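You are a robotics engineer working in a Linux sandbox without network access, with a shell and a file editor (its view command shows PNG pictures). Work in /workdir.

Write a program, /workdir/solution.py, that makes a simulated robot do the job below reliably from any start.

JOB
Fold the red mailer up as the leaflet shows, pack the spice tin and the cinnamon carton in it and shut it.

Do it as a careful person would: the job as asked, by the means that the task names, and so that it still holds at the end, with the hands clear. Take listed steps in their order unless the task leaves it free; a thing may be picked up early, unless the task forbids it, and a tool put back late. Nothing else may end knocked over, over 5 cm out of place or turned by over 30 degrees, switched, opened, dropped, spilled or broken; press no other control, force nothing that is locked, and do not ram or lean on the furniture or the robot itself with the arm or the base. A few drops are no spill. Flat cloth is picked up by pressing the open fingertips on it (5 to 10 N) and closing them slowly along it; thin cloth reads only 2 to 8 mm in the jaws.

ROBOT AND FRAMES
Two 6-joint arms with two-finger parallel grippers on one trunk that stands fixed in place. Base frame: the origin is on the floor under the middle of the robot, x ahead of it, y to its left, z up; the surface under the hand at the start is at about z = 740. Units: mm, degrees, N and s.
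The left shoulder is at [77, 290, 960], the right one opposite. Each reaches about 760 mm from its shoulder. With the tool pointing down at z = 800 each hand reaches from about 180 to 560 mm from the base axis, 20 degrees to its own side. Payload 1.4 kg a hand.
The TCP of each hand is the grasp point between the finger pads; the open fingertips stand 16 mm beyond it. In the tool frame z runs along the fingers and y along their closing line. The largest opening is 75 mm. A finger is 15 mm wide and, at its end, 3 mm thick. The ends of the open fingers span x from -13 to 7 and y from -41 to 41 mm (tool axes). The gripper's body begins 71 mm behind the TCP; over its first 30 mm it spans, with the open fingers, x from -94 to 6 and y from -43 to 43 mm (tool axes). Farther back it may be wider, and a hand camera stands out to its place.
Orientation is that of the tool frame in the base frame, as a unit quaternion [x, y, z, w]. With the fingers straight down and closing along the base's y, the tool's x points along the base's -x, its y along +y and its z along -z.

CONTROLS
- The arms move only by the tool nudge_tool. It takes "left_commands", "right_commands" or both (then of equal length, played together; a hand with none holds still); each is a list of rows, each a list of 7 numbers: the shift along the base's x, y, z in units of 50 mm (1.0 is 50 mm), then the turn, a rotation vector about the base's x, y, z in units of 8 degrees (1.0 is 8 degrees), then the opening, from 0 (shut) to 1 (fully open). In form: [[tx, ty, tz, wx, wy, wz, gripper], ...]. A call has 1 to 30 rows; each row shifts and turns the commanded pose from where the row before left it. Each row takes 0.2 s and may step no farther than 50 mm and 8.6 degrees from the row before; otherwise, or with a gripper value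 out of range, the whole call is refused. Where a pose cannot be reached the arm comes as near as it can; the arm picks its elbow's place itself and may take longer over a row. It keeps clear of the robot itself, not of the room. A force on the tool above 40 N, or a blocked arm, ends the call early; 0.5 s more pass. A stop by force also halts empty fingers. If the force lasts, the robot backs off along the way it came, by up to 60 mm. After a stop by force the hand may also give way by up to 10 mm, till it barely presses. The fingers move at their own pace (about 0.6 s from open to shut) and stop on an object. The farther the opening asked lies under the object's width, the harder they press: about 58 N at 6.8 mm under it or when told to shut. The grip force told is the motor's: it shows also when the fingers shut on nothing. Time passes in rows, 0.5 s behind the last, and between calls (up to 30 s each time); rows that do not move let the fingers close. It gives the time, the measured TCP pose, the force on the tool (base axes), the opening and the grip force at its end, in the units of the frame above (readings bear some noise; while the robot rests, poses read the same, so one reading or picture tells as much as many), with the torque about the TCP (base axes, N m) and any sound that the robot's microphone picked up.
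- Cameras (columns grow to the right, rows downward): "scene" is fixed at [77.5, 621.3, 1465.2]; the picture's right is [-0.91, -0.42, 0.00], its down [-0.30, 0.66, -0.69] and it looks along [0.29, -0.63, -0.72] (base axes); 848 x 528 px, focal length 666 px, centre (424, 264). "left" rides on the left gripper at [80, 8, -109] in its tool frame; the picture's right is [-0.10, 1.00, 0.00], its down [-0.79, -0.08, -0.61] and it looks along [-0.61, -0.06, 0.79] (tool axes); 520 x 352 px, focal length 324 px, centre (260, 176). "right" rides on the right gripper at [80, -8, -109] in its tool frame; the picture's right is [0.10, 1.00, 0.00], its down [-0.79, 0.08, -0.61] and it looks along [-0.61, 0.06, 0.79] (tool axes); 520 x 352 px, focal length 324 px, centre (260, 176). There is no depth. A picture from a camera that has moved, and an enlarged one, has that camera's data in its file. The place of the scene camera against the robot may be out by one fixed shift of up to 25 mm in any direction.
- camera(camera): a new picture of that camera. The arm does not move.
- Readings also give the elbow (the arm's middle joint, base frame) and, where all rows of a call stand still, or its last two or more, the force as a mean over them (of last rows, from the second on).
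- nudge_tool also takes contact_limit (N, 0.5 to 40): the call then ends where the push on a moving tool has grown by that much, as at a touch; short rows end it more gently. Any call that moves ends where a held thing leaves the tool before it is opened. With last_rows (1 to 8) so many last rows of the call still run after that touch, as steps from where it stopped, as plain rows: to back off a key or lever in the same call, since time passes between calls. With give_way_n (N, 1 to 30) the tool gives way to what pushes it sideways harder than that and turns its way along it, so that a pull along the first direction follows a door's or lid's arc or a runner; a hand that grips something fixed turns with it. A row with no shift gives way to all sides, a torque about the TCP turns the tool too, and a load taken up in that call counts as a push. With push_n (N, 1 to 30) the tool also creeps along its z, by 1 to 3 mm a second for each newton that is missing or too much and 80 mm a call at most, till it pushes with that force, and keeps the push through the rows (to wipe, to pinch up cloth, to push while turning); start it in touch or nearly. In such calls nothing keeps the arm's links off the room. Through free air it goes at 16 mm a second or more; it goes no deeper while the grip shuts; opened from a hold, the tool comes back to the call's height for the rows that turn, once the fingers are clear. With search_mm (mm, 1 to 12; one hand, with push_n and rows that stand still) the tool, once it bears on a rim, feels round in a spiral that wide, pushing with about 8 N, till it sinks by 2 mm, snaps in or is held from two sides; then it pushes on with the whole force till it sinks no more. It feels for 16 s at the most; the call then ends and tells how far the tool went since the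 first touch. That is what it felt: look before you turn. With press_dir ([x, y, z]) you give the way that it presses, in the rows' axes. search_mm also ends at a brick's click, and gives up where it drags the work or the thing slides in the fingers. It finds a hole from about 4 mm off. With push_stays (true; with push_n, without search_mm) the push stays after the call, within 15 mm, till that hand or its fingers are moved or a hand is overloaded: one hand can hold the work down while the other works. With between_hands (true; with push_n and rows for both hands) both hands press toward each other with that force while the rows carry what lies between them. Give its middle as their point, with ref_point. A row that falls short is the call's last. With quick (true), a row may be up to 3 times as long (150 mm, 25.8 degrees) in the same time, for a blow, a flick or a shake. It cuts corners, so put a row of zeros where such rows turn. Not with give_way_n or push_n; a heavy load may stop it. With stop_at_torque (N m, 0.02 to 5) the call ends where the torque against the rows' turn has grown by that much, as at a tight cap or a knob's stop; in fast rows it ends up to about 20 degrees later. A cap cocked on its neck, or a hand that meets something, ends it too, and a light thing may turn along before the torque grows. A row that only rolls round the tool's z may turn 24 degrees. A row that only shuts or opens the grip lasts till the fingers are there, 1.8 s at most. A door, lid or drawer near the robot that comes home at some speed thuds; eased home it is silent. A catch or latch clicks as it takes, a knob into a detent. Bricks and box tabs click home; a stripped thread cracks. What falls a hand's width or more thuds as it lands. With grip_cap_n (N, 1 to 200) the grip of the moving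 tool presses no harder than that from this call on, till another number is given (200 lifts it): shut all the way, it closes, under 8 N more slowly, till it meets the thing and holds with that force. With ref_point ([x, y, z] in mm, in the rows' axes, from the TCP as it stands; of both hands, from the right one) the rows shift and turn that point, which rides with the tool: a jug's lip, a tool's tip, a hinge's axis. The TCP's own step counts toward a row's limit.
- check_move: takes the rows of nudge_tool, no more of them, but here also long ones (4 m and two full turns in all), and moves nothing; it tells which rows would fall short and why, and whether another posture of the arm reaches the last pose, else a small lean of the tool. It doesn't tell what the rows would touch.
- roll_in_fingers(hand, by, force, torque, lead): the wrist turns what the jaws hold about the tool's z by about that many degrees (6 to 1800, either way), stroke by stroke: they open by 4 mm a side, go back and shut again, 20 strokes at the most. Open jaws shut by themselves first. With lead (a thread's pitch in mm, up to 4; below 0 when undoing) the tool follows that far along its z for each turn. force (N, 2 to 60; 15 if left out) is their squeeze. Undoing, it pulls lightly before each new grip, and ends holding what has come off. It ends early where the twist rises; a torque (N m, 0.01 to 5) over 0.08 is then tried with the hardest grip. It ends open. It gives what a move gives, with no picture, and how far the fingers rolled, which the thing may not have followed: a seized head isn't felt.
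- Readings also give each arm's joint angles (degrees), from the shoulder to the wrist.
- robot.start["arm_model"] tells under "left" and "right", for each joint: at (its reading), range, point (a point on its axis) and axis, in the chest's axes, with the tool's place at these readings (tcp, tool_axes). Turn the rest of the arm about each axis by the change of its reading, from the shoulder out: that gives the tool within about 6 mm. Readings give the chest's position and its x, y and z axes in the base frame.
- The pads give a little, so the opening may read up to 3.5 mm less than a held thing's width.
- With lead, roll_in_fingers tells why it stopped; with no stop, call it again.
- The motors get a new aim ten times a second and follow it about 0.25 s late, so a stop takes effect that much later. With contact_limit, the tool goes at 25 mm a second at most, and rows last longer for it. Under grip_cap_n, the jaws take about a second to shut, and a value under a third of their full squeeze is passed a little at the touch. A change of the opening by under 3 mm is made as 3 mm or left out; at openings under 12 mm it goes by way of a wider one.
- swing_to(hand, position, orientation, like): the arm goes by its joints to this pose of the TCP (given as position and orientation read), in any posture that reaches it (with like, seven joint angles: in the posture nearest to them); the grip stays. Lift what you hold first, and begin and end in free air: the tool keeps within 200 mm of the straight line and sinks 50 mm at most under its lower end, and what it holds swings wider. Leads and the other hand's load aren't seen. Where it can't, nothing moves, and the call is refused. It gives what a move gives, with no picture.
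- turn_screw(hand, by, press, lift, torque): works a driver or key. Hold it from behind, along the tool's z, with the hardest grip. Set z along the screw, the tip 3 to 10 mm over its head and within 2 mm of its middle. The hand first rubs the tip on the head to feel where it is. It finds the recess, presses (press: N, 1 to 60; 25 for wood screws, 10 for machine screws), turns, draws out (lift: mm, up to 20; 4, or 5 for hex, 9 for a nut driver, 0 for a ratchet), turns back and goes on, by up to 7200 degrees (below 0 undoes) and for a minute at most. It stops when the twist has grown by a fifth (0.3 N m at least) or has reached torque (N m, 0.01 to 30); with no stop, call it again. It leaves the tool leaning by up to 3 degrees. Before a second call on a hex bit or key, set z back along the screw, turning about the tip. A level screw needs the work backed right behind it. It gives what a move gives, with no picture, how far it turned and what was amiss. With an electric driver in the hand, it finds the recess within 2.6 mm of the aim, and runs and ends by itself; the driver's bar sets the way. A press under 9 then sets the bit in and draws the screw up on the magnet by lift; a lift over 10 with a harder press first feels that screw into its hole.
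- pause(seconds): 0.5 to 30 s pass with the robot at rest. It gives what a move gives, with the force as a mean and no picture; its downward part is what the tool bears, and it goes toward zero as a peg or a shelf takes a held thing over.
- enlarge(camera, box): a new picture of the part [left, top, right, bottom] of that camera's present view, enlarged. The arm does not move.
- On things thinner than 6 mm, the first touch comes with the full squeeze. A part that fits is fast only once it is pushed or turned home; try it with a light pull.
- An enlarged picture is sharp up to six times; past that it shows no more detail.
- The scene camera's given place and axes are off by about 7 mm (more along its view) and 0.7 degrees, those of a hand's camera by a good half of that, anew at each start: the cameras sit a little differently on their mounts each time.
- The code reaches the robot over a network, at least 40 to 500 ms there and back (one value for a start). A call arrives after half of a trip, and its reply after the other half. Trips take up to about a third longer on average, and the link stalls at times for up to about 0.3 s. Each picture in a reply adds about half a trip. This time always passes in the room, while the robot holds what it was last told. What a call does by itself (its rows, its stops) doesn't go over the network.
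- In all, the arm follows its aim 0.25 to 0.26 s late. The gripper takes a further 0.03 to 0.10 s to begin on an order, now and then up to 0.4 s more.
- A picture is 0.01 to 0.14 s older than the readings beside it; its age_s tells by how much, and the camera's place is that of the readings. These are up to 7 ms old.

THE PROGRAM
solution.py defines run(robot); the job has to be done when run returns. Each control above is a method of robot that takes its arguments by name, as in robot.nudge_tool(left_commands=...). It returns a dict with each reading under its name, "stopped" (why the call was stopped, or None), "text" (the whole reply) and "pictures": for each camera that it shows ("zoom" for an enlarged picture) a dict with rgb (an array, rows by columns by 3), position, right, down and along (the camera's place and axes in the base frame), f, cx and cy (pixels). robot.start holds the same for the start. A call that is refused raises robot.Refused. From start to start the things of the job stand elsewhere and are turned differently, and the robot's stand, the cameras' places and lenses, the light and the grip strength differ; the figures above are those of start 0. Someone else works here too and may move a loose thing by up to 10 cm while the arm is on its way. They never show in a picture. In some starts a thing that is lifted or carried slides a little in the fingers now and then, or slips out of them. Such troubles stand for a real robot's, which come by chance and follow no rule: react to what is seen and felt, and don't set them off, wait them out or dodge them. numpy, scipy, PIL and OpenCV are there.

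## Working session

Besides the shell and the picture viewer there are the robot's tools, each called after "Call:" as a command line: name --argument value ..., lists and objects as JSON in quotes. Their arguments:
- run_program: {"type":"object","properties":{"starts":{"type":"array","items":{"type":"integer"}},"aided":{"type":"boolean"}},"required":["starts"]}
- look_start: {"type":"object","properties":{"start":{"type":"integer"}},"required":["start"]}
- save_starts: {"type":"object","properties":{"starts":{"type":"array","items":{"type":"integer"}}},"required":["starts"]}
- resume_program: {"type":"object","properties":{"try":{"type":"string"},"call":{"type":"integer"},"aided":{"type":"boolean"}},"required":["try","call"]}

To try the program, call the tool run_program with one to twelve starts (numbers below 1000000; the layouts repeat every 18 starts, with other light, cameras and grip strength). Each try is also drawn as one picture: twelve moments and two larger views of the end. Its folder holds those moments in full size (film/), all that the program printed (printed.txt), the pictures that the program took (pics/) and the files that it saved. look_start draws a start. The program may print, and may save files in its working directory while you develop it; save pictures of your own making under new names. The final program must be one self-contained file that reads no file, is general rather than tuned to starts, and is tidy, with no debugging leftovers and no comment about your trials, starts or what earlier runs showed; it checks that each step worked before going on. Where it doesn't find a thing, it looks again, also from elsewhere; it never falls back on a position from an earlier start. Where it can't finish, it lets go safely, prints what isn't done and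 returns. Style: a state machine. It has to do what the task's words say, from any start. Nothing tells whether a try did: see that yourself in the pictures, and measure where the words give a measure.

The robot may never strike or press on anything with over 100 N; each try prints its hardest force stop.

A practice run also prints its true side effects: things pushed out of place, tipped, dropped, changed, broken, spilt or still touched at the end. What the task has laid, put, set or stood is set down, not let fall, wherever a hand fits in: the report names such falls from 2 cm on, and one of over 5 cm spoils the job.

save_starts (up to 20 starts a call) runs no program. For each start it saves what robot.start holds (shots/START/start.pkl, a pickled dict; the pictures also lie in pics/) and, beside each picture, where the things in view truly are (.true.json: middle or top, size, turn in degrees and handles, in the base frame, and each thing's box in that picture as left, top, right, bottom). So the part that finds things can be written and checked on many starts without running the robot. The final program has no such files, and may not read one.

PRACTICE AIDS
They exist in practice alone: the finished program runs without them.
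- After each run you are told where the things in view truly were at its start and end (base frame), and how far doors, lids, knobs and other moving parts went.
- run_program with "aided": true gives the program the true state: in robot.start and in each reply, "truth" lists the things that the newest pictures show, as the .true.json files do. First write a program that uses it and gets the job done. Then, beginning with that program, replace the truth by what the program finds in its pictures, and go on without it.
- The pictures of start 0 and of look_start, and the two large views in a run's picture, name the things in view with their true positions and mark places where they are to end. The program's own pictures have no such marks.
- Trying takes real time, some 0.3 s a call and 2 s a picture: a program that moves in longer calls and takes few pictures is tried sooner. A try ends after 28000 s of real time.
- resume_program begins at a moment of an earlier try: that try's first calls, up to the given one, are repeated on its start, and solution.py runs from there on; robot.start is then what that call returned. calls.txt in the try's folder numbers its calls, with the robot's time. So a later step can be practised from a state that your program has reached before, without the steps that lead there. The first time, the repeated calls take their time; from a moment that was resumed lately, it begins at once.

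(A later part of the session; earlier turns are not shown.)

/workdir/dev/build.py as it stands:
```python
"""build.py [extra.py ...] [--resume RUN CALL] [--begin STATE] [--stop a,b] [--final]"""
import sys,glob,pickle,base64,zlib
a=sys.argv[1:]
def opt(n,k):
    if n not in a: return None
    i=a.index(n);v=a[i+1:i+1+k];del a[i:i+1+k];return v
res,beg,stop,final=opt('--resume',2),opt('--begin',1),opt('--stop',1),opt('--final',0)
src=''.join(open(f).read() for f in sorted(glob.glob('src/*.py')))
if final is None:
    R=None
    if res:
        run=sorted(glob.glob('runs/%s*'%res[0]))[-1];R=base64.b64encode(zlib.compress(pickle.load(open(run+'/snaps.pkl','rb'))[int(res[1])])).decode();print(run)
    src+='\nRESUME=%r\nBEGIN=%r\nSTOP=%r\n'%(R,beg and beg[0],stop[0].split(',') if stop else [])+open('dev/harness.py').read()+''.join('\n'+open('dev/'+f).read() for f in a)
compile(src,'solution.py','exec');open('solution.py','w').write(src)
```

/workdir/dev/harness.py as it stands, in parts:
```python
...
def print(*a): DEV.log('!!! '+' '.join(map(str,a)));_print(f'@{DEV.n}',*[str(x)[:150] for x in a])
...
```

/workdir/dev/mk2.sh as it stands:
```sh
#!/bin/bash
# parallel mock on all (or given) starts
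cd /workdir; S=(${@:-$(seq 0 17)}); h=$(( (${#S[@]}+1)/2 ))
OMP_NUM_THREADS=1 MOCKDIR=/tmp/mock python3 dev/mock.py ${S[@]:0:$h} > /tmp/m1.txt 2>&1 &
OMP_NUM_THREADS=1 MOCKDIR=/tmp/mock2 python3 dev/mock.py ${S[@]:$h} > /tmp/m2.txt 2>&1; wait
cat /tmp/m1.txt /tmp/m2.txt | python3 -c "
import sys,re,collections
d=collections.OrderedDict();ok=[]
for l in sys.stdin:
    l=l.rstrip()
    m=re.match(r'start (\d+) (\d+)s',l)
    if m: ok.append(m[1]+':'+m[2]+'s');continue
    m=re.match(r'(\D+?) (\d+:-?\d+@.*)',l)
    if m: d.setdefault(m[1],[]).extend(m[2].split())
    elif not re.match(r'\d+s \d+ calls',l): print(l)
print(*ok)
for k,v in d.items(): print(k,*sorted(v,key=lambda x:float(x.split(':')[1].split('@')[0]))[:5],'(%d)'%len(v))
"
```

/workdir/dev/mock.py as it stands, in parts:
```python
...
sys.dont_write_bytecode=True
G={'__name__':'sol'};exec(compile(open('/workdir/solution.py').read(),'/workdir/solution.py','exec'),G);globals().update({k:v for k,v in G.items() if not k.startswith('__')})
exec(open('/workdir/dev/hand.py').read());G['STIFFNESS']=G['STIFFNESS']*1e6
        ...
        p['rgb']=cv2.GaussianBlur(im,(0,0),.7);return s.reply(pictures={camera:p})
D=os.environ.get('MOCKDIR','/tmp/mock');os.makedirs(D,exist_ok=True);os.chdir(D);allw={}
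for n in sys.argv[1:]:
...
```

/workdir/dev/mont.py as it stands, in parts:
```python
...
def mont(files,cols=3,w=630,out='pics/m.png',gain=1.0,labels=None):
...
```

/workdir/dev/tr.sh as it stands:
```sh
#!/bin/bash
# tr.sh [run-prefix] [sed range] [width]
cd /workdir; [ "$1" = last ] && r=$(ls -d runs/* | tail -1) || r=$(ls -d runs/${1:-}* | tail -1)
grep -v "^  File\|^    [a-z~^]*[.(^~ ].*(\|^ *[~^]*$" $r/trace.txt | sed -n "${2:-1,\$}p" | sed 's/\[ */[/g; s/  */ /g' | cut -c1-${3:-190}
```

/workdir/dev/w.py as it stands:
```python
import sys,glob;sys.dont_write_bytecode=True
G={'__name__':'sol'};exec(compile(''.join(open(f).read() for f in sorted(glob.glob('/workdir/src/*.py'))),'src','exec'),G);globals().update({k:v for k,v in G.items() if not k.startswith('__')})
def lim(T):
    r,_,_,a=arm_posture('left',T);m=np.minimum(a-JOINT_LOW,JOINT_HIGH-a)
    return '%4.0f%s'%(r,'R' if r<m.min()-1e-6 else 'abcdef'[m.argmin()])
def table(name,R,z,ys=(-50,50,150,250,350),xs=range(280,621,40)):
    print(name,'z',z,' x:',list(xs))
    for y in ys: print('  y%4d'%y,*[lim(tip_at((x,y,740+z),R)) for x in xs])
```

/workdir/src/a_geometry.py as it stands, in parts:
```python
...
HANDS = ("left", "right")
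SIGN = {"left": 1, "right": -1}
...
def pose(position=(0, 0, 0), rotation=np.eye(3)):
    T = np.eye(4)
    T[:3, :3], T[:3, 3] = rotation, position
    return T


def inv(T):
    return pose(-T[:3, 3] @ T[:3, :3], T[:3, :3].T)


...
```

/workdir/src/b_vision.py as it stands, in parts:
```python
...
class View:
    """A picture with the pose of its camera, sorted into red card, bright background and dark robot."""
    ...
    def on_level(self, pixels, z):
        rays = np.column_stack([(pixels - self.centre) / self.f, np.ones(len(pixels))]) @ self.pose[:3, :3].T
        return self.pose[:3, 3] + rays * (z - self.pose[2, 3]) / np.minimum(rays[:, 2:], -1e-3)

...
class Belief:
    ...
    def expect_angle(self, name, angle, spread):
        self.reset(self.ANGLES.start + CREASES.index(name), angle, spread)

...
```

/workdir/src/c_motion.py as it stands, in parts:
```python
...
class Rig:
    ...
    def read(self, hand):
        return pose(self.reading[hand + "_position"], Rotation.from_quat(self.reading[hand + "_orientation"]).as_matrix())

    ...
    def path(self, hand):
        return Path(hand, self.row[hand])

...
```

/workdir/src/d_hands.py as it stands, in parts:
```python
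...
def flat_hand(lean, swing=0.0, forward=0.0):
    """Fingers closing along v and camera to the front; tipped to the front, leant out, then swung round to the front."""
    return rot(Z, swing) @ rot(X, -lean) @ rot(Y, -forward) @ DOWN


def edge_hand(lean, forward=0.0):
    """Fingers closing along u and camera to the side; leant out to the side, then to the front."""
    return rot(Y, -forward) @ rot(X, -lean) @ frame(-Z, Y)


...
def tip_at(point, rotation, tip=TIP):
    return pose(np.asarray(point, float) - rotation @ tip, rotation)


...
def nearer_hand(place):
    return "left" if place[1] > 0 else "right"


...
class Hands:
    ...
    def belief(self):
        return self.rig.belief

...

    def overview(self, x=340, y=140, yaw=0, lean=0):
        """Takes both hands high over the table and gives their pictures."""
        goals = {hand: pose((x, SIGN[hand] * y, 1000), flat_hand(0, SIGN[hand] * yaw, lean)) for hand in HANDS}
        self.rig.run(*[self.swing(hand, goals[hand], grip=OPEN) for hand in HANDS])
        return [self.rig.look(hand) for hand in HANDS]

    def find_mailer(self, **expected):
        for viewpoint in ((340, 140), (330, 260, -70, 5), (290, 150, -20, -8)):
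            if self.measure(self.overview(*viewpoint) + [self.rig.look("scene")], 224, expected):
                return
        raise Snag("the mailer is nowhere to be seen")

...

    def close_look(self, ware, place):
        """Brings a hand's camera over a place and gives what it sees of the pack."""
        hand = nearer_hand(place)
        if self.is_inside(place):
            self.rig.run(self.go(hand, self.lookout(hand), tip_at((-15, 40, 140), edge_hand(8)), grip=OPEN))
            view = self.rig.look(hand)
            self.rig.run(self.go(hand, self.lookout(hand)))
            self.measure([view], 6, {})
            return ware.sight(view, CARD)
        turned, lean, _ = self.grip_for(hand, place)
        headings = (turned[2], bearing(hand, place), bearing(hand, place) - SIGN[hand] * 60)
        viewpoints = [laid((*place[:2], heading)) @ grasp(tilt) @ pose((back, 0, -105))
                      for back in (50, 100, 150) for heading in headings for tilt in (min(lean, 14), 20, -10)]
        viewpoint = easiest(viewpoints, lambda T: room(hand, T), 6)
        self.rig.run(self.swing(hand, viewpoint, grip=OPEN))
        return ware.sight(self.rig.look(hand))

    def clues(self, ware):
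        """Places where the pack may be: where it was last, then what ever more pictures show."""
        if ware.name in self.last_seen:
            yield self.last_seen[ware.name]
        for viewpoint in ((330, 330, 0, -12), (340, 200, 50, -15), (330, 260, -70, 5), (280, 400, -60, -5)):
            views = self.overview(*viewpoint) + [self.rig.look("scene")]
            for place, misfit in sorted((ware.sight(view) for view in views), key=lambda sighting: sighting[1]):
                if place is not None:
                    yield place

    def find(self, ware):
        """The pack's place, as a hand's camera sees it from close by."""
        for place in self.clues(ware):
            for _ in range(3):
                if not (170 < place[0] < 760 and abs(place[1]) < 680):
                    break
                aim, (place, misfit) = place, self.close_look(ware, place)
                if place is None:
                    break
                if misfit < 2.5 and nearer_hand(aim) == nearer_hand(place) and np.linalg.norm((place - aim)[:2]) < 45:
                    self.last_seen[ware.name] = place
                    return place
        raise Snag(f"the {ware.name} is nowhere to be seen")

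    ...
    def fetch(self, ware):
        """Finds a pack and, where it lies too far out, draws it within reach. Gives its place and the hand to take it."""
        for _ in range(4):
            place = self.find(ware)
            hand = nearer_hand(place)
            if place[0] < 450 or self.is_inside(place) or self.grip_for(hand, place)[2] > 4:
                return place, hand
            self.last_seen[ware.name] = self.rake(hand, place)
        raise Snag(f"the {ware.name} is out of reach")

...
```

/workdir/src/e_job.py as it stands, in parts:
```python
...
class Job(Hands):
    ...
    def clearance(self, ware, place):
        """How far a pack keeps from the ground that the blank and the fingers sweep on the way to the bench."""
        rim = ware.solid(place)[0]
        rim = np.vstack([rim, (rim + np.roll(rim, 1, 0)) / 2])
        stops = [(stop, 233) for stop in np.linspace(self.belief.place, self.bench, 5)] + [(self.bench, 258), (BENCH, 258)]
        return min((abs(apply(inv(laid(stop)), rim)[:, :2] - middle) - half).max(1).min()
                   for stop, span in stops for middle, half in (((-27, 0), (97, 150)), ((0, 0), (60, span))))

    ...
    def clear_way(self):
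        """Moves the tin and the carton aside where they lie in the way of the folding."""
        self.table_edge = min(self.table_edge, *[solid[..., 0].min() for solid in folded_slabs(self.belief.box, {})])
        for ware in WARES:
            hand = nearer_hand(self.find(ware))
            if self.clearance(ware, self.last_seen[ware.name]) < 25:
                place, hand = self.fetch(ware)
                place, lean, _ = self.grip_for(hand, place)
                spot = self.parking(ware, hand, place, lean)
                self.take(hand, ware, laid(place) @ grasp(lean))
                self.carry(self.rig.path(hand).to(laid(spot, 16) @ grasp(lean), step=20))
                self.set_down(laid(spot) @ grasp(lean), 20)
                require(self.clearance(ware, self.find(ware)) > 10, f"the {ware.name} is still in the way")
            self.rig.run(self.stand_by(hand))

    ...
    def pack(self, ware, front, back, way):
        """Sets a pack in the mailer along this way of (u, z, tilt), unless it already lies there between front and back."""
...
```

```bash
    # ------------------------------------------------------------ the machine

    def clear_hands(self):
        try:
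            self.put_back()
        except Snag as snag:
            print("Could not put the pack back:", snag)
        for hand in sorted(HANDS, key=lambda side: side == self.holder):
            self.let_go(hand)
        self.holder = self.load = None

    def recover(self):
        """Takes the hands away and measures anew where the mailer is and how far its loose panels are folded."""
        done = list(STEPS).index
        stage, loose = done(self.state), {}
        if done("prise_wing") <= stage <= done("lean_back"):
            loose.update({"back": (0, 100), "lid": (-8, 32), self.worker + " wing": (-24, 60)})
        if done("raise_front") <= stage <= done("left_wall"):
            loose.update({"front": (0, 96), "back": (48, 96)})
        if done("fold_tuck") <= stage:
            loose.update({"lid": (-20, 92), "tuck": (0, 120)})
        self.clear_hands()
        self.find_mailer(**{crease: (self.angle(crease), *span) for crease, span in loose.items()})
        if self.angle("back") < 28:
            return "clear_way"
        return "stand_back" if self.state == "raise_back" else self.state

    def step(self):
        """Runs the present state and gives the next, or None when the job is done."""
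        later = iter(list(STEPS)[list(STEPS).index(self.state) + 1:])
        try:
            return getattr(self, self.state)() or next(later, None)
        except (Snag, self.rig.robot.Refused) as snag:
            print(f"Could not {STEPS[self.state]}: {snag}")
            return self.recover()

    def work(self):
        try:
            while self.state:
                self.visits[self.state] += 1
                require(self.visits[self.state] <= TRIES, f"too many tries to {STEPS[self.state]}")
                self.state = self.step()
            print("The mailer is folded, packed and shut.")
        except (Snag, self.rig.robot.Refused) as snag:
            self.clear_hands()
            print(f"Stopped: {snag}. Not done:", ", ".join(list(STEPS.values())[list(STEPS).index(self.state):]))


def run(robot):
    Job(robot).work()
E
python3 - <<'E'
p='/workdir/dev/harness.py';s=open(p).read()
i=s.index('def run(robot):')
s=s[:i].replace("    if r[0]<.3 and ABORT: raise Snag('bad fit')\n","").replace("ABORT=True\n","")+'''class Halt(Exception): pass
_sight=Ware.sight
def sight_dbg(self,view,floor=0.0):
    r=_sight(self,view,floor);DEV.log('');t=DEV.truth.get(self.name)
    DEV.log(f"    sight {self.name[:5]} {view.camera} {r[0]} mis {r[1]:.1f}"+(f" err {r[0][:2]-t['centre'][:2]}" if t and r[0] is not None else ''))
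    return r
Ware.sight=sight_dbg
_print=print
def print(*a): DEV.log('!!! '+' '.join(map(str,a)));_print(f'@{DEV.n}',*[str(x)[:150] for x in a])
def run(robot):
    global DEV
    DEV=Dev(robot)
    if RESUME:
        d=pickle.loads(zlib.decompress(base64.b64decode(RESUME)));job=Job.__new__(Job)
        job.__dict__.update(holder=None,load=None,last_seen={},set_in=set(),visits=dict.fromkeys(STEPS,0),table_edge=200,creased=True);d['job'].pop('bench',None);job.__dict__.update(d['job'])
        g=job.rig=Rig.__new__(Rig);g.robot=DEV;g.reading=d['reading'];g.aim,g.row,g.sense=d['aim'],d['row'],d['sense'];g.clicks=d.get('clicks',0);g.belief=Belief.__new__(Belief);g.belief.__dict__.update(d['belief'])
        DEV.truth=d['truth'];DEV.n=d['n'];job.state=BEGIN or d['state'];job.visits[job.state]=max(job.visits[job.state]-1,0)
    else:
        job=Job(DEV);v=job.rig.view('scene');v.rgb=v.smooth=v.card=None;job.scene_view=v.__dict__
    DEV.job=job
    step=job.step
    def traced():
        DEV.snap(job.state)
        if job.state in STOP: raise Halt
        return step()
    job.step=traced
    try: job.work()
    except Halt: pass
    except Exception: DEV.log(traceback.format_exc());_print(traceback.format_exc().strip().splitlines()[-1][:160], "in", [f.name for f in traceback.extract_tb(sys.exc_info()[2])][3:])
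    DEV.log('--- end');again={k:v for k,v in job.visits.items() if v>1+k.startswith('pack')}
    if again: _print('again',again)
'''
s=s.replace("in('call','send','run','braced','try_run')","in('call','send','run','braced','try_run','carry')")
open(p,'w').write(s)
p='/workdir/dev/mock.py';s=open(p).read()
s=s.replace("if h in s.held else 0),","if h in s.held else 2.5),").replace("stopped=None,text=''","stopped=None,heard='click',text=''")
s=s.replace("if s.w[h]>60: s.held.pop(h,None)","if s.w[h]>44 and h in s.held: T=s.items[s.held.pop(h)[0]][0];T[:3,:3]=rot(Z,np.degrees(np.arctan2(T[1,0],T[0,0])))")
s=s.replace("                    if h in s.held: s.items","""                    if s.w[h]<5 and h not in s.held:
                        for k,(T,sz) in s.items.items():
                            if box_dist(apply(inv(T),apply(s.T[h],TIP))[None],0,np.array(sz)/2)[0]<3: T[:2,3]+=50*c[:2]
                    if h in s.held: s.items""")
s=s.replace("elif h not in s.held and s.w[h]<40:","elif h not in s.held and s.w[h]<40 and w0>45:").replace("s.T[h]=pose(s.T[h][:3,3]+50*c[:3]","w0=s.w[h];s.T[h]=pose(s.T[h][:3,3]+50*c[:3]")
s=s.replace("""        for k,(T,sz) in s.items.items():
            for f,col""","""        im[v.silhouette(folded_slabs(b.box if s.pics>5 else s.B0,b.angles))>0]=(150,45,42)
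        for k,(T,sz) in s.items.items():
            if b.angles['lid']>15: continue
            for f,col""").replace("        im[v.silhouette(folded_slabs(b.box if b.place.any() else s.B0,b.angles))>0]=(150,45,42)\n","")
s=s.replace("'step','traced','work')","'step','traced','work','carry')")
open(p,'w').write(s)
E
python3 dev/build.py && time dev/mk2.sh 0 12
```

```text
Traceback (most recent call last):
  File "/workdir/dev/mock.py", line 74, in <module>
    m=Mock(n);print('start',n,end=' ');G['run'](m);print(f'{m.t:.0f}s {G["DEV"].n} calls {m.pics} pics')
              ~~~~~^^^^^^^^^^^^^^^^^^^
TypeError: print() got an unexpected keyword argument 'end'
Traceback (most recent call last):
  File "/workdir/dev/mock.py", line 74, in <module>
    m=Mock(n);print('start',n,end=' ');G['run'](m);print(f'{m.t:.0f}s {G["DEV"].n} calls {m.pics} pics')
              ~~~~~^^^^^^^^^^^^^^^^^^^
TypeError: print() got an unexpected keyword argument 'end'

real	0m1.230s
user	0m1.470s
sys	0m0.249s
```

```bash
cd /workdir; sed -i "s/if not k.startswith('__')})/if not k.startswith('__') and k!='print'})/" dev/mock.py; time dev/mk2.sh 0 12
```

```text
start 0 @59 Could not prise the blank off the table: the left wing does not come off the table
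@111 Could not prise the blank off the table: the left wing does not come off the table
@163 Could not prise the blank off the table: the left wing does not come off the table
@215 Could not prise the blank off the table: the left wing does not come off the table
@267 Could not prise the blank off the table: the left wing does not come off the table
@319 Could not prise the blank off the table: the left wing does not come off the table
@329 Stopped: too many tries to clear the way to the bench. Not done: clear the way to the bench, prise the blank off the table, raise the back wall, stand the back wall up, bring the mailer to the bench, crease the back
again {'clear_way': 7, 'prise_wing': 6}
start 12 @64 Could not prise the blank off the table: the left wing does not come off the table
@116 Could not prise the blank off the table: the left wing does not come off the table
@168 Could not prise the blank off the table: the left wing does not come off the table
@220 Could not prise the blank off the table: the left wing does not come off the table
@272 Could not prise the blank off the table: the left wing does not come off the table
@288 Stopped: too many tries to prise the blank off the table. Not done: prise the blank off the table, raise the back wall, stand the back wall up, bring the mailer to the bench, crease the back wall, ease the lid back, ra
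again {'clear_way': 6, 'prise_wing': 7}

clear_way/find/clues/overview left reach 12:-20@8 0:-19@8 (2)
clear_way/find/clues/overview right reach 0:-20@8 12:-20@8 (2)
clear_way/find/close_look right reach 0:-1@12 12:6@12 (2)
clear_way/find/close_look left reach 0:7@19 (1)
prise_wing right reach 12:-9@22 0:-6@22 (2)
prise_wing/prise left reach 0:7@288 12:9@92 (2)
recover/clear_hands/let_go left reach 12:9@274 0:10@165 (2)
recover/clear_hands/let_go right reach 12:7@120 (1)
real	0m33.600s
user	0m57.304s
sys	0m4.257s
```

```bash
cd /workdir; cat > /tmp/vp.py <<'E'
exec(open('/workdir/dev/w.py').read())
import pickle
st=pickle.load(open('/workdir/shots/0/start.pkl','rb'));T0=pose(st['left_position'],Rotation.from_quat(st['left_orientation']).as_matrix());v=View('left',st['pictures']['left']);M=inv(T0)@v.told
for vp in ((340,140,0,0),(330,330,0,0),(330,330,0,-5),(350,330,-15,0),(340,200,50,0),(340,200,40,-5),(330,260,-70,5),(280,400,-60,-5),(290,150,-20,-8),(290,150,-20,0),(300,400,-50,0),(330,400,20,0),(300,420,-90,8),(330,330,25,0)):
  for z in (1000,975):
    x,y,yaw,lean=vp;T=pose((x,y,z),flat_hand(0,yaw,lean));v.pose=T@M
    print(vp,z,lim(T),v.on_level(np.array([[10,10],[510,10],[10,200],[510,200],[10,300],[510,300.]]),760)[:,:2].round(-1).astype(int).tolist())
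E
python3 /tmp/vp.py
```

```text
(340, 140, 0, 0) 1000    4d [[300, -100], [350, 380], [540, -240], [610, 480], [790, -390], [880, 570]]
(340, 140, 0, 0) 975   10d [[300, -90], [340, 370], [520, -220], [580, 450], [750, -350], [830, 540]]
(330, 330, 0, 0) 1000    7d [[290, 90], [340, 570], [530, -50], [600, 670], [780, -200], [870, 760]]
(330, 330, 0, 0) 975   13d [[290, 100], [330, 560], [510, -30], [570, 640], [740, -160], [820, 730]]
(330, 330, 0, -5) 1000    2d [[270, 80], [320, 570], [490, -40], [560, 650], [710, -150], [780, 710]]
(330, 330, 0, -5) 975    8d [[270, 100], [310, 560], [480, -10], [530, 620], [670, -120], [740, 690]]
(350, 330, -15, 0) 1000    6d [[250, 110], [420, 560], [440, -90], [690, 580], [640, -300], [980, 610]]
(350, 330, -15, 0) 975   12d [[250, 120], [410, 550], [430, -60], [660, 570], [620, -250], [930, 590]]
(340, 200, 50, 0) 1000    7d [[500, 10], [160, 360], [760, 100], [250, 620], [1030, 200], [350, 890]]
(340, 200, 50, 0) 975   13d [[490, 20], [170, 350], [730, 110], [260, 580], [980, 190], [350, 830]]
(340, 200, 40, -5) 1000    4d [[450, -30], [170, 380], [700, 20], [310, 590], [940, 70], [440, 780]]
(340, 200, 40, -5) 975   10d [[440, -10], [180, 360], [670, 30], [310, 560], [890, 80], [420, 740]]
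(330, 260, -70, 5) 1000   10d [[100, 200], [570, 320], [30, -100], [780, 90], [-50, -450], [1030, -190]]
(330, 260, -70, 5) 975   16d [[110, 210], [550, 320], [50, -70], [740, 110], [-30, -390], [970, -150]]
(280, 400, -60, -5) 1000    7d [[40, 330], [480, 530], [40, 70], [670, 360], [50, -170], [830, 210]]
(280, 400, -60, -5) 975   13d [[50, 340], [470, 530], [60, 100], [640, 370], [60, -120], [790, 220]]
(290, 150, -20, -8) 1000   -1d [[140, -60], [350, 390], [310, -240], [590, 370], [450, -400], [790, 350]]
(290, 150, -20, -8) 975    5d [[140, -40], [340, 370], [300, -210], [560, 350], [440, -360], [750, 340]]
(290, 150, -20, 0) 1000    7d [[170, -70], [380, 380], [340, -280], [650, 370], [530, -500], [940, 370]]
(290, 150, -20, 0) 975   13d [[170, -50], [370, 360], [330, -250], [620, 360], [500, -450], [890, 360]]
(300, 400, -50, 0) 1000    8d [[90, 270], [490, 550], [130, 0], [730, 410], [180, -280], [970, 270]]
(300, 400, -50, 0) 975   14d [[100, 290], [470, 540], [140, 30], [690, 420], [180, -230], [920, 280]]
(330, 400, 20, 0) 1000    6d [[380, 160], [250, 630], [650, 110], [470, 810], [930, 50], [690, 990]]
(330, 400, 20, 0) 975   12d [[370, 170], [250, 610], [620, 130], [450, 780], [880, 70], [650, 950]]
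(300, 420, -90, 8) 1000    4d [[60, 430], [540, 380], [-120, 160], [680, 70], [-360, -190], [860, -340]]
(300, 420, -90, 8) 975    5f [[80, 430], [530, 390], [-90, 190], [650, 100], [-310, -140], [820, -280]]
(330, 330, 25, 0) 1000    7d [[400, 90], [230, 550], [670, 60], [430, 750], [960, 40], [630, 950]]
(330, 330, 25, 0) 975   13d [[390, 110], [240, 530], [640, 80], [420, 710], [910, 50], [610, 900]]
```

```bash
cd /workdir; python3 - <<'E'
p='src/d_hands.py';s=open(p).read()
def rep(a,b):
    global s
    assert s.count(a)==1,(s.count(a),a);s=s.replace(a,b)
rep("def overview(self, x=340, y=140, yaw=0, lean=0):","def overview(self, x=340, y=140, yaw=0):")
rep("flat_hand(0, SIGN[hand] * yaw, lean)) for hand","flat_hand(0, SIGN[hand] * yaw)) for hand")
rep("((340, 140), (330, 260, -70, 5), (290, 150, -20, -8))","((340, 140), (290, 150, -20), (330, 260, -60))")
rep("((330, 330, 0, -12), (340, 200, 50, -15), (330, 260, -70, 5), (280, 400, -60, -5))","((330, 330), (340, 200, 50), (290, 150, -20), (300, 400, -50))")
open(p,'w').write(s)
p='dev/mock.py';s=open(p).read()
rep("D=os.environ","""_insp=Hands.inspect
def insp(self,hands=HANDS,shift=6,**e):
    for k,v in e.items(): self.belief.expect_angle(k.replace('_',' '),v[0],5)
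    return _insp(self,hands,shift,**e)
Hands.inspect=insp
D=os.environ""")
open(p,'w').write(s)
E
python3 dev/build.py && time dev/mk2.sh 0 12
```

```text
start 0 @273 Could not pack the cinnamon carton: the cinnamon carton is nowhere to be seen
@395 Could not pack the cinnamon carton: the cinnamon carton is nowhere to be seen
@517 Could not pack the cinnamon carton: the cinnamon carton is nowhere to be seen
@639 Could not pack the cinnamon carton: the cinnamon carton is nowhere to be seen
@761 Could not pack the cinnamon carton: the cinnamon carton is nowhere to be seen
@771 Stopped: too many tries to pack the cinnamon carton. Not done: pack the cinnamon carton, pack the spice tin, fold the tuck flap, fold the lid's right wing, fold the lid's left wing, lower the lid, tuck the flap in
again {'pack_carton': 7}
start 12 @163 Could not pack the cinnamon carton: the cinnamon carton is out of reach
@183 Could not pack the cinnamon carton: the cinnamon carton is out of reach
@202 Could not pack the cinnamon carton: the cinnamon carton is out of reach
@221 Could not pack the cinnamon carton: the cinnamon carton is out of reach
@240 Could not pack the cinnamon carton: the cinnamon carton is out of reach
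@259 Could not pack the cinnamon carton: the cinnamon carton is out of reach
@268 Stopped: too many tries to pack the cinnamon carton. Not done: pack the cinnamon carton, pack the spice tin, fold the tuck flap, fold the lid's right wing, fold the lid's left wing, lower the lid, tuck the flap in
again {'prise_wing': 2, 'pack_carton': 7}

prise_wing/prise left reach 0:7@28 (1)
centre/take_wing left lid 0:0@50 12:1@55 (2)
centre left lid 0:0@52 12:0@56 (2)
crease_back/bend_back left lid 0:0@58 12:0@63 (2)
lean_back/take_wing left lid 0:5@66 12:5@71 (2)
lean_back left lid 0:0@67 12:0@72 (2)
lean_back/leave_wing left lid 0:1@68 12:1@73 (2)
raise_front/scoop_front/prise hands 12:17@86 0:19@81 (2)
left_wall/prop_back left lid 0:9@113 12:9@118 (2)
right_wall/hold_front hands 12:22@135 0:23@130 (2)
right_wall/hold_front/release_front hands 12:22@136 0:23@131 (2)
pack_carton/pack/fetch/find/close_look right lid 0:0@160 12:3@152 (2)
pack_carton/pack/fetch/find/close_look hands 0:1@437 (1)
pack_carton/pack right lid 0:1@159 (1)
pack_carton/pack/set_down right lid 0:0@158 (1)
pack_carton/pack/fetch/find/close_look left lid 0:0@219 (1)
recover/clear_hands/let_go left reach 0:11@763 (1)
recover/clear_hands/let_go right reach 0:10@643 (1)
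recover/find_mailer/overview left reach 0:7@766 (1)
recover/find_mailer/overview right reach 0:10@644 (1)
clear_hands/let_go left reach 0:7@770 (1)
real	0m44.572s
user	1m7.984s
sys	0m3.930s
```

```bash
cd /workdir; sed -n '/--- pack_carton/,$p' /tmp/mock/trace.txt | head -40 | cut -c1-150; echo; sed -n '/--- pack_carton/,$p' /tmp/mock2/trace.txt | head -24 | cut -c1-150
```

```text
--- pack_carton @146
147 334.0 close_look r:[  51 -316   94] lag[-1  0  1] F[0 0 0] w75 <heard:click> 
148 334.4 camera right <heard:click> 
    sight cinna right [ 460.  -386.7  109.1] mis 0.4
149 336.1 pack l:[  1 216 159] lag[-1 -1  1] F[0 0 0] w2 <heard:click> 
150 336.5 camera left <heard:click> 
    fit 0.98/195 [385.3   0.7  -0.2] f=90 b=89 l=5 lfe=90 lbe=90 lo=90 lt=90 li=90 rfe=90 rbe=90 ro=90 rt=90 ri=90
151 338.6 take r:[  72 -386    1] lag[ 4 -1  5] F[0 0 0] w75 <heard:click> 
152 340.7 take r:[  72 -386    1] lag[ 4 -1  5] F[0 0 0] w43 <heard:click> 
153 342.0 take r:[  79 -388   33] lag[-3  1 -5] F[0 0 0] w43 <heard:click> 
154 347.3 pack r:[  -2 -249   29] lag[ 2 -1 -1] F[0 0 0] w43 <heard:click> 
155 350.2 pack r:[ 6 -8 96] lag[0 0 2] F[0 0 0] w43 <heard:click> 
156 352.9 pack r:[ 23 -10  17] lag[2 2 5] F[0 0 0] w43 <heard:click> 
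157 354.4 set_down r:[28 -9 12] lag[0 1 3] F[0 0 0] w43 <heard:click> 
158 357.3 set_down r:[  7 -26  81] lag[ 2  2 -2] F[0 0 0] w49 <heard:click> 
159 358.6 pack r:[ -4 -30 124] lag[-1  0  2] F[0 0 0] w49 <heard:click> 
--- pack_carton @159
160 361.3 close_look r:[-15 -38 138] lag[ 0 -2  2] F[0 0 0] w75 <heard:click> 
161 361.7 camera right <heard:click> 
162 363.4 close_look r:[  -2 -217  161] lag[ 2  2 -1] F[0 0 0] w75 <heard:click> 
    fit 1.00/107 [385.3   2.2  -0. ] f=90 b=89 l=6 lfe=90 lbe=90 lo=90 lt=90 li=90 rfe=90 rbe=90 ro=90 rt=90 ri=90
    sight cinna right [419.5   0.2  90. ] mis 1.5
163 365.3 close_look l:[-15  38 138] lag[0 2 2] F[0 0 0] w75 <heard:click> 
164 365.7 camera left <heard:click> 
165 367.4 close_look l:[ -2 217 161] lag[ 2 -2 -1] F[0 0 0] w75 <heard:click> 
    fit 1.00/105 [385.4   1.1  -0.2] f=90 b=89 l=5 lfe=90 lbe=90 lo=90 lt=90 li=90 rfe=90 rbe=90 ro=90 rt=90 ri=90
    sight cinna left [419.5 -13.7 269.4] mis 1.2
166 369.3 close_look r:[-16 -38 138] lag[ 1 -2  2] F[0 0 0] w75 <heard:click> 
167 369.7 camera right <heard:click> 
168 371.4 close_look r:[  -2 -217  161] lag[ 2  2 -1] F[0 0 0] w75 <heard:click> 
    fit 1.00/106 [385.6   2.   -0.1] f=90 b=89 l=5 lfe=90 lbe=90 lo=90 lt=90 li=90 rfe=90 rbe=90 ro=90 rt=90 ri=90
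    sight cinna right [419.8   0.7  89.9] mis 1.9
169 374.7 overview l:[-58 329 248] lag[ 0 -1 -4] F[0 0 0] w75 r:[ -57 -333  248] lag[ 0  1 -4] F[0 0 0] w75 <heard:click> 
170 375.1 camera left <heard:click> 
171 375.5 camera right <heard:click> 
172 375.9 camera scene <heard:click> 
    sight cinna left [449.    1.4 139.8] mis 20.5
    sight cinna right [444.4 -18.3 213.2] mis 15.8
    sight cinna scene [423.1 -19.6  89.7] mis 0.6
173 380.2 close_look r:[-16 -38 138] lag[ 1 -2  2] F[0 0 0] w75 <heard:click> 

--- pack_carton @151
152 340.3 close_look r:[ 184 -178   85] lag[0 0 3] F[0 0 0] w75 <heard:click> 
153 340.7 camera right <heard:click> 
    sight cinna right [ 650.6 -187.8  174. ] mis 0.4
154 347.2 rake r:[ 239 -191   77] lag[-3 -1 -7] F[0 0 0] w2 <heard:click> 
155 350.9 close_look r:[ 164 -184   96] lag[-1  0  0] F[0 0 0] w75 <heard:click> 
156 351.3 camera right <heard:click> 
    sight cinna right [ 650.7 -187.7  174.1] mis 0.2
157 357.8 rake r:[ 239 -191   77] lag[-3 -1 -7] F[0 0 0] w2 <heard:click> 
158 361.5 close_look r:[ 164 -184   96] lag[-1  0  0] F[0 0 0] w75 <heard:click> 
159 361.9 camera right <heard:click> 
    sight cinna right [ 650.8 -187.8  173.9] mis 0.3
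160 368.4 rake r:[ 239 -191   77] lag[-3 -1 -7] F[0 0 0] w2 <heard:click> 
161 372.1 close_look r:[ 164 -184   96] lag[-1  0  0] F[0 0 0] w75 <heard:click> 
162 372.5 camera right <heard:click> 
    sight cinna right [ 650.6 -187.7   -6. ] mis 0.3
163 379.0 rake r:[ 239 -191   77] lag[-3 -1 -7] F[0 0 0] w2 <heard:click> 
!!! Could not pack the cinnamon carton: the cinnamon carton is out of reach
164 380.3 let_go l:[-59  57 110] lag[0 0 0] F[0 0 0] w52 <heard:click> 
165 382.8 let_go l:[-63  91 264] lag[-1  0 -3] F[0 0 0] w52 <heard:click> 
166 384.1 let_go r:[ 239 -191   77] lag[0 0 0] F[0 0 0] w14 <heard:click> 
167 386.6 let_go r:[ 200 -198  230] lag[ 0 -1 -7] F[0 0 0] w14 <heard:click> 
168 390.5 overview l:[-46 142 243] lag[-2 -1  1] F[0 0 0] w75 r:[ -46 -138  243] lag[ 0 -1  1] F[0 0 0] w75 <heard:click> 
169 390.9 camera left <heard:click> 
```

```bash
cd /workdir; python3 - <<'E'
p='src/d_hands.py';s=open(p).read()
def rep(a,b):
    global s
    assert s.count(a)==1,(s.count(a),a);s=s.replace(a,b)
rep("tip_at((-15, 40, 140), edge_hand(8))","tip_at((-24, 40, 140), edge_hand(8))")
rep('''    def close_look(self, ware, place):
        """Brings a hand's camera over a place and gives what it sees of the pack."""
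        hand = nearer_hand(place)
''','''    def close_look(self, hand, ware, place):
        """Brings a hand's camera over a place and gives what it sees of the pack."""
''')
rep('''        """The pack's place, as a hand's camera sees it from close by."""''','''        """The pack's place as a hand's camera sees it from close by, and that hand."""''')
rep('''                aim, (place, misfit) = place, self.close_look(ware, place)
''','''                aim, hand = place, nearer_hand(place)
                place, misfit = self.close_look(hand, ware, aim)
''')
rep('''misfit < 2.5 and nearer_hand(aim) == nearer_hand(place) and np''','''misfit < 2.5 and np''')
rep('''                    return place
        raise''','''                    return place, hand
        raise''')
rep('''            place = self.find(ware)
            hand = nearer_hand(place)
''','''            place, hand = self.find(ware)
''')
open(p,'w').write(s)
p='src/e_job.py';s=open(p).read()
rep('''            hand = nearer_hand(self.find(ware))
            if self.clearance(ware, self.last_seen[ware.name]) < 25:
''','''            place, hand = self.find(ware)
            if self.clearance(ware, place) < 25:
''')
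rep("self.clearance(ware, self.find(ware)) > 10","self.clearance(ware, self.find(ware)[0]) > 10")
open(p,'w').write(s)
p='dev/mock.py';s=open(p).read()
rep("np.array(sz)/2)[0]<3:","np.array(sz)/2)[0]<9:")
open(p,'w').write(s)
E
python3 dev/build.py && time dev/mk2.sh 0 12;  python3 dev/build.py --resume 047 131 --begin pack_carton
```

```text
start 0 @236 Could not pack the spice tin: the spice tin is nowhere to be seen
@303 Could not pack the spice tin: the spice tin is nowhere to be seen
@370 Could not pack the spice tin: the spice tin is nowhere to be seen
@437 Could not pack the spice tin: the spice tin is nowhere to be seen
@513 Could not pack the spice tin: the spice tin is nowhere to be seen
@521 Stopped: too many tries to pack the spice tin. Not done: pack the spice tin, fold the tuck flap, fold the lid's right wing, fold the lid's left wing, lower the lid, tuck the flap in, press the lid shut
again {'pack_tin': 7}
start 12 @163 Could not pack the cinnamon carton: the cinnamon carton is out of reach
@183 Could not pack the cinnamon carton: the cinnamon carton is out of reach
@202 Could not pack the cinnamon carton: the cinnamon carton is out of reach
@221 Could not pack the cinnamon carton: the cinnamon carton is out of reach
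@240 Could not pack the cinnamon carton: the cinnamon carton is out of reach
@259 Could not pack the cinnamon carton: the cinnamon carton is out of reach
@268 Stopped: too many tries to pack the cinnamon carton. Not done: pack the cinnamon carton, pack the spice tin, fold the tuck flap, fold the lid's right wing, fold the lid's left wing, lower the lid, tuck the flap in
again {'prise_wing': 2, 'pack_carton': 7}

prise_wing/prise left reach 0:7@28 (1)
centre/take_wing left lid 0:0@50 12:1@55 (2)
centre left lid 0:0@52 12:0@56 (2)
crease_back/bend_back left lid 0:0@58 12:0@63 (2)
lean_back/take_wing left lid 0:5@66 12:5@71 (2)
lean_back left lid 0:0@67 12:0@72 (2)
lean_back/leave_wing left lid 0:1@68 12:1@73 (2)
raise_front/scoop_front/prise hands 12:17@86 0:19@81 (2)
left_wall/prop_back left lid 0:9@113 12:9@118 (2)
right_wall/hold_front hands 12:22@135 0:23@130 (2)
right_wall/hold_front/release_front hands 12:22@136 0:23@131 (2)
pack_carton/pack/fetch/find/close_look right lid 0:0@160 12:3@152 (2)
pack_carton/pack right lid 0:1@159 (1)
pack_carton/pack/set_down right lid 0:0@158 (1)
pack_tin/pack left lid 0:0@172 (1)
pack_tin/pack/set_down left lid 0:0@174 (1)
pack_tin/pack/fetch/find/close_look left lid 0:1@176 (1)
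pack_tin/pack/fetch/find/close_look right lid 0:0@230 (1)
recover/find_mailer/overview left reach 0:11@516 (1)
clear_hands/let_go left reach 0:11@520 (1)
runs/047_start0
real	0m41.357s
user	1m7.209s
sys	0m3.847s
```

Call:
resume_program --try "047_start0" --call 131 --aided true

```text
start 0: the program ran to its end; ended at 1132 s after 499 calls; force stops 0; side effects: none; picture: runs/060_start0/film.png
truly, at the start (base frame, mm): red mailer middle [329.0, -13.0, 741.0], turned -80.0 degrees; spice tin middle [394.0, 370.0, 750.0], turned -121.0 degrees; red mailer inside top [333.0, -12.0, 743.0], turned -80.0 degrees; cinnamon carton middle [460.0, -387.0, 750.0], turned -71.0 degrees; red mailer left outer wall middle [307.0, 116.0, 741.0], turned to -0.0 degrees (shut 90.0, open 0.0); red mailer left wall top middle [301.0, 152.0, 741.0], turned to 0.0 degrees (shut 90.0, open 0.0); red mailer left inner wall middle [295.0, 186.0, 741.0], turned to 0.0 degrees (shut 90.0, open 0.0); red mailer left back ear middle [398.0, 122.0, 741.0], turned to 0.0 degrees (shut 90.0, open 0.0); red mailer left front ear middle [220.0, 92.0, 741.0], turned to -0.0 degrees (shut 90.0, open 0.0); red mailer right outer wall middle [351.0, -142.0, 741.0], turned to -0.0 degrees (shut 90.0, open 0.0); red mailer right front ear middle [260.0, -148.0, 741.0], turned to -0.0 degrees (shut 90.0, open 0.0); red mailer right wall top middle [357.0, -177.0, 741.0], turned to 0.0 degrees (shut 90.0, open 0.0); red mailer right inner wall middle [363.0, -212.0, 741.0], turned to 0.0 degrees (shut 90.0, open 0.0); red mailer front wall middle [239.0, -28.0, 741.0], turned to 0.0 degrees (shut 90.0, open 0.0); red mailer back wall middle [420.0, 2.0, 741.0], turned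 to -0.0 degrees (shut 90.0, open 0.0); red mailer right back ear middle [438.0, -117.0, 741.0], turned to 0.0 degrees (shut 90.0, open 0.0)
truly, at the end (base frame, mm): red mailer middle [390.0, 11.0, 741.0], turned -88.0 degrees; spice tin middle [394.0, 370.0, 750.0], turned -121.0 degrees; red mailer inside top [394.0, 12.0, 743.0], turned -88.0 degrees; cinnamon carton middle [412.0, -1.0, 753.0], turned 91.0 degrees; red mailer left lid wing middle [447.0, 124.0, 865.0], turned to 3.0 degrees (shut 90.0, open 0.0); red mailer tuck flap middle [454.0, 13.0, 950.0], turned to 0.0 degrees (shut 90.0, open 0.0); red mailer right lid wing middle [454.0, -98.0, 864.0], turned to 0.9 degrees (shut 90.0, open 0.0); red mailer left wall top middle [387.0, 107.0, 807.0], turned to 82.7 degrees (shut 90.0, open 0.0); red mailer right wall top middle [392.0, -84.0, 807.0], turned to 81.5 degrees (shut 90.0, open 0.0); red mailer lid middle [451.0, 13.0, 864.0], turned to -1.1 degrees (shut 90.0, open 0.0); red mailer left outer wall middle [387.0, 110.0, 774.0], turned to 89.6 degrees (shut 90.0, open 0.0); red mailer left inner wall middle [387.0, 103.0, 775.0], turned to 96.6 degrees (shut 90.0, open 0.0); red mailer right outer wall middle [392.0, -87.0, 774.0], turned to 89.6 degrees (shut 90.0, open 0.0); red mailer right inner wall middle [392.0, -80.0, 776.0], turned to 97.8 degrees (shut 90.0, open 0.0); red mailer front wall middle [330.0, 10.0, 774.0], turned to 89.2 degrees (shut 90.0, open 0.0); red mailer back wall middle [449.0, 13.0, 774.0], turned to 89.2 degrees (shut 90.0, open 0.0)
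truly, parts that move: red mailer left outer wall turns from 90 (shut) to 0 (open) degrees: -0 at the start, -0 to 89.6 on the way, 89.6 at the end; red mailer left wall top turns from 90 (shut) to 0 (open) degrees: 0 at the start, 0 to 82.7 on the way, 82.7 at the end; red mailer left inner wall turns from 90 (shut) to 0 (open) degrees: 0 at the start, 0 to 96.6 on the way, 96.6 at the end; red mailer left back ear turns from 90 (shut) to 0 (open) degrees: 0 at the start, 0 to 0 on the way, 0 at the end; red mailer left front ear turns from 90 (shut) to 0 (open) degrees: -0 at the start, -0 to 89.5 on the way, 89.5 at the end; red mailer right outer wall turns from 90 (shut) to 0 (open) degrees: -0 at the start, -0 to 89.6 on the way, 89.6 at the end; red mailer right front ear turns from 90 (shut) to 0 (open) degrees: -0 at the start, -0 to 89.5 on the way, 89.5 at the end; red mailer right wall top turns from 90 (shut) to 0 (open) degrees: 0 at the start, 0 to 81.5 on the way, 81.5 at the end
@236 Could not pack the cinnamon carton: the cinnamon carton is nowhere to be seen
@332 Could not pack the cinnamon carton: the cinnamon carton is nowhere to be seen
@428 Could not pack the cinnamon carton: the cinnamon carton is nowhere to be seen
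@524 Could not pack the cinnamon carton: the cinnamon carton is nowhere to be seen
@620 Could not pack the cinnamon carton: the cinnamon carton is nowhere to be seen
@630 Stopped: too many tries to pack the cinnamon carton. Not done: pack the cinnamon carton, pack the spice tin, fold the tuck flap, fold the lid's right wing, fold the lid's left wing, lower the lid, tuck the flap in
again {'pack_carton': 7}
```

```bash
cd /workdir; dev/tr.sh last '1,75p;76' 175
```

```text
--- pack_carton @131
132 343.6 overview l:[-56 325 244] lag[1 2 0] F[0 -1 -2] w75 r:[-72 -333 243] lag[0 0 1] F[0 -1 -2] w75 [390 12 741 1 t0] BW=89 carton[460 -387 750 -71 0] FW=89 LBE=90 LFE=90 
133 0.0 camera left 
134 0.0 camera right 
135 0.0 camera scene 
 sight cinna left None mis inf
 sight cinna right [460.6 -397.1 108.7] mis 1.5 err [0.6 -10.1]
 sight cinna scene None mis inf
136 347.4 close_look r:[35 -333 92] lag[2 0 4] F[-6 1 1] w75 [390 12 741 1 t0] 
137 0.0 camera right 
 sight cinna right [458.5 -397.7 109.4] mis 1.2 err [-1.5 -10.7]
138 351.0 pack l:[0 214 161] lag[0 1 -1] F[0 0 2] w0 [390 12 741 1 t0] 
139 0.0 camera left 
 fit 0.84/101 [391. 3.4 1.4] f=91 b=89 lfe=90 lbe=90 lw=3 lo=90 lt=90 li=90 rfe=90 rbe=90 ro=90 rt=90 ri=90
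140 353.6 take r:[59 -403 4] lag[-1 0 2] F[1 1 1] w75 [390 12 741 1 t0] 
141 357.9 take r:[58 -402 3] lag[0 0 3] F[-1 1 1] w43 [390 12 741 1 t0] carton[463 -386 750 -70 0]
142 359.3 take r:[58 -401 24] lag[-1 -2 4] F[1 0 -2] w43 [390 12 741 1 t0] carton[463 -386 771 -71 0]
143 364.6 pack r:[0 -251 25] lag[0 1 3] F[2 0 -2] w43 [390 12 741 1 t0] carton[397 -241 771 91 1]
144 367.6 pack r:[7 -10 96] lag[-1 2 2] F[-5 -3 0] w43 [390 12 741 1 t0] carton[393 1 841 91 4]in[3 -11 101]
145 370.4 pack r:[25 -10 19] lag[0 2 3] F[3 1 0] w43 [390 12 741 1 t0] carton[412 1 763 91 17]in[22 -11 23]
146 371.9 set_down r:[25 -12 14] lag[4 4 1] F[-4 -4 5] w43 [390 12 741 1 t0] carton[411 0 759 91 16]in[21 -12 19]
147 374.9 set_down r:[10 -24 77] lag[-2 -1 3] F[4 1 -2] w49 [390 12 741 1 t0] carton[412 -1 753 91 0]in[22 -13 13]
148 376.2 pack r:[-4 -28 124] lag[-1 -2 2] F[0 -1 -1] w49 [390 12 741 1 t0] 
--- pack_carton @148
149 379.0 close_look r:[-26 -42 138] lag[2 2 2] F[1 2 -1] w75 [390 11 741 2 t0] 
150 0.0 camera right 
151 381.1 close_look r:[-1 -218 156] lag[1 3 4] F[5 2 1] w75 [390 11 741 2 t0] 
 fit 0.97/68 [395. 9.3 1.6] f=91 b=89 lfe=90 lbe=90 lw=3 lo=90 lt=90 li=90 rfe=90 rbe=90 ro=90 rt=90 ri=90
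 sight cinna right [413.9 0.7 -89.3] mis 3.4 err [1.9 1.7]
152 383.1 close_look l:[-26 41 140] lag[2 -1 0] F[-5 6 -2] w75 [390 11 741 2 t0] 
153 0.0 camera left 
154 385.2 close_look l:[-1 215 156] lag[1 0 4] F[3 0 1] w75 [390 11 741 2 t0] 
 fit 0.97/72 [393.5 2.6 1.4] f=91 b=89 lfe=90 lbe=90 lw=3 lo=90 lt=90 li=90 rfe=90 rbe=90 ro=90 rt=90 ri=90
 sight cinna left [415.9 -16.2 91.5] mis 3.3 err [3.9 -15.2]
155 387.2 close_look r:[-19 -37 137] lag[-5 -3 3] F[0 -1 -1] w75 [390 11 741 2 t0] 
156 0.0 camera right 
157 389.3 close_look r:[2 -218 157] lag[-2 3 3] F[-2 0 0] w75 [390 11 741 2 t0] 
 fit 1.00/72 [394.9 9. 1.7] f=91 b=89 lfe=90 lbe=90 lw=3 lo=90 lt=90 li=90 rfe=90 rbe=90 ro=90 rt=90 ri=90
 sight cinna right [413.4 3.3 91.3] mis 4.7 err [1.4 4.3]
158 392.8 overview l:[-58 321 245] lag[1 2 -1] F[2 0 -1] w75 r:[-77 -336 242] lag[0 -1 2] F[2 1 -1] w75 [390 11 741 2 t0] 
159 0.0 camera left 
160 0.0 camera right 
161 0.0 camera scene 
 sight cinna left [441.9 5.8 -27. ] mis 22.2 err [29.9 6.8]
 sight cinna right None mis inf
 sight cinna scene [413.9 -22.9 108.3] mis 7.1 err [1.9 -21.9]
162 398.4 close_look r:[-23 -41 139] lag[-1 1 1] F[-6 -6 -2] w75 [390 11 741 2 t0] 
163 0.0 camera right 
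164 400.5 close_look r:[0 -217 158] lag[0 2 2] F[2 0 0] w75 [390 11 741 2 t0] 
 fit 0.97/69 [395.4 9.3 1.7] f=91 b=89 lfe=90 lbe=90 lw=3 lo=90 lt=90 li=90 rfe=90 rbe=90 ro=90 rt=90 ri=90
 sight cinna right [415.6 6. 92.1] mis 4.2 err [3.6 7. ]
165 404.9 close_look l:[-23 41 140] lag[-1 -1 0] F[0 0 0] w75 [390 11 741 2 t0] 
166 0.0 camera left 
167 407.1 close_look l:[0 216 160] lag[0 -1 0] F[5 -2 0] w75 [390 11 741 2 t0] 
 fit 1.00/75 [393.3 2.5 1.3] f=91 b=89 lfe=90 lbe=90 lw=3 lo=90 lt=90 li=90 rfe=90 rbe=90 ro=90 rt=90 ri=90
 sight cinna left [416.4 -16.5 91.6] mis 3.2 err [4.4 -15.5]
168 409.1 close_look r:[-24 -44 140] lag[0 4 0] F[-5 -4 -1] w75 [390 11 741 2 t0] 
169 0.0 camera right 
170 411.2 close_look r:[1 -219 160] lag[-1 4 0] F[4 2 -1] w75 [390 11 741 2 t0] 
 fit 0.97/71 [394.9 9. 1.6] f=91 b=89 lfe=90 lbe=90 lw=3 lo=90 lt=90 li=90 rfe=90 rbe=90 ro=90 rt=90 ri=90
 sight cinna right [413.7 3. 90.9] mis 4.9 err [1.7 4. ]
171 413.2 close_look l:[-27 41 140] lag[3 -1 0] F[-3 3 -1] w75 [390 11 741 2 t0] 
172 0.0 camera left 
173 415.3 close_look l:[-1 215 160] lag[1 0 0] F[3 0 0] w75 [390 11 741 2 t0] 
 fit 1.00/75 [393.2 2.4 1.4] f=91 b=89 lfe=90 lbe=90 lw=3 lo=90 lt=90 li=90 rfe=90 rbe=90 ro=90 rt=90 ri=90
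 sight cinna left [415.5 -16.7 90.3] mis 3.1 err [3.5 -15.7]
174 417.4 close_look r:[-23 -42 140] lag[-1 2 0] F[-5 -4 -1] w75 [390 11 741 2 t0] 
175 0.0 camera right 
176 419.4 close_look r:[-1 -216 156] lag[1 1 4] F[4 2 1] w75 [390 11 741 2 t0] 
 fit 0.96/71 [395.2 8.3 1.5] f=91 b=89 lfe=90 lbe=90 lw=3 lo=90 lt=90 li=90 rfe=90 rbe=90 ro=90 rt=90 ri=90
 sight cinna right [412.2 2.3 84.2] mis 5.0 err [0.2 3.3]
177 421.5 close_look l:[-25 39 142] lag[1 1 -2] F[2 -1 0] w75 [390 11 741 2 t0] 
178 0.0 camera left 
179 423.6 close_look l:[-1 213 161] lag[1 2 -1] F[4 -2 1] w75 [390 11 741 2 t0] 
 fit 0.97/72 [393.2 2.3 1.3] f=91 b=89 lfe=90 lbe=90 lw=3 lo=90 lt=90 li=90 rfe=90 rbe=90 ro=90 rt=90 ri=90
 sight cinna left [416.1 -16.3 91.5] mis 3.1 err [4.1 -15.3]
```

```bash
cd /workdir; ls runs/060_start0/pics/*.png | head -12; python3 -c "
import sys,glob;sys.path.insert(0,'dev');sys.dont_write_bytecode=True
from mont import mont
f=sorted(glob.glob('runs/060_start0/pics/*.png'));f=[x for x in f if '/000' not in x]
mont([f[i] for i in (3,4,5,6)],2,640,gain=1.0)"
```

```text
runs/060_start0/pics/170_right.png
runs/060_start0/pics/172_left.png
runs/060_start0/pics/173_right.png
runs/060_start0/pics/174_scene.png
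runs/060_start0/pics/176_right.png
runs/060_start0/pics/178_left.png
runs/060_start0/pics/190_right.png
runs/060_start0/pics/193_left.png
runs/060_start0/pics/197_right.png
runs/060_start0/pics/200_left.png
runs/060_start0/pics/201_right.png
runs/060_start0/pics/202_scene.png
```

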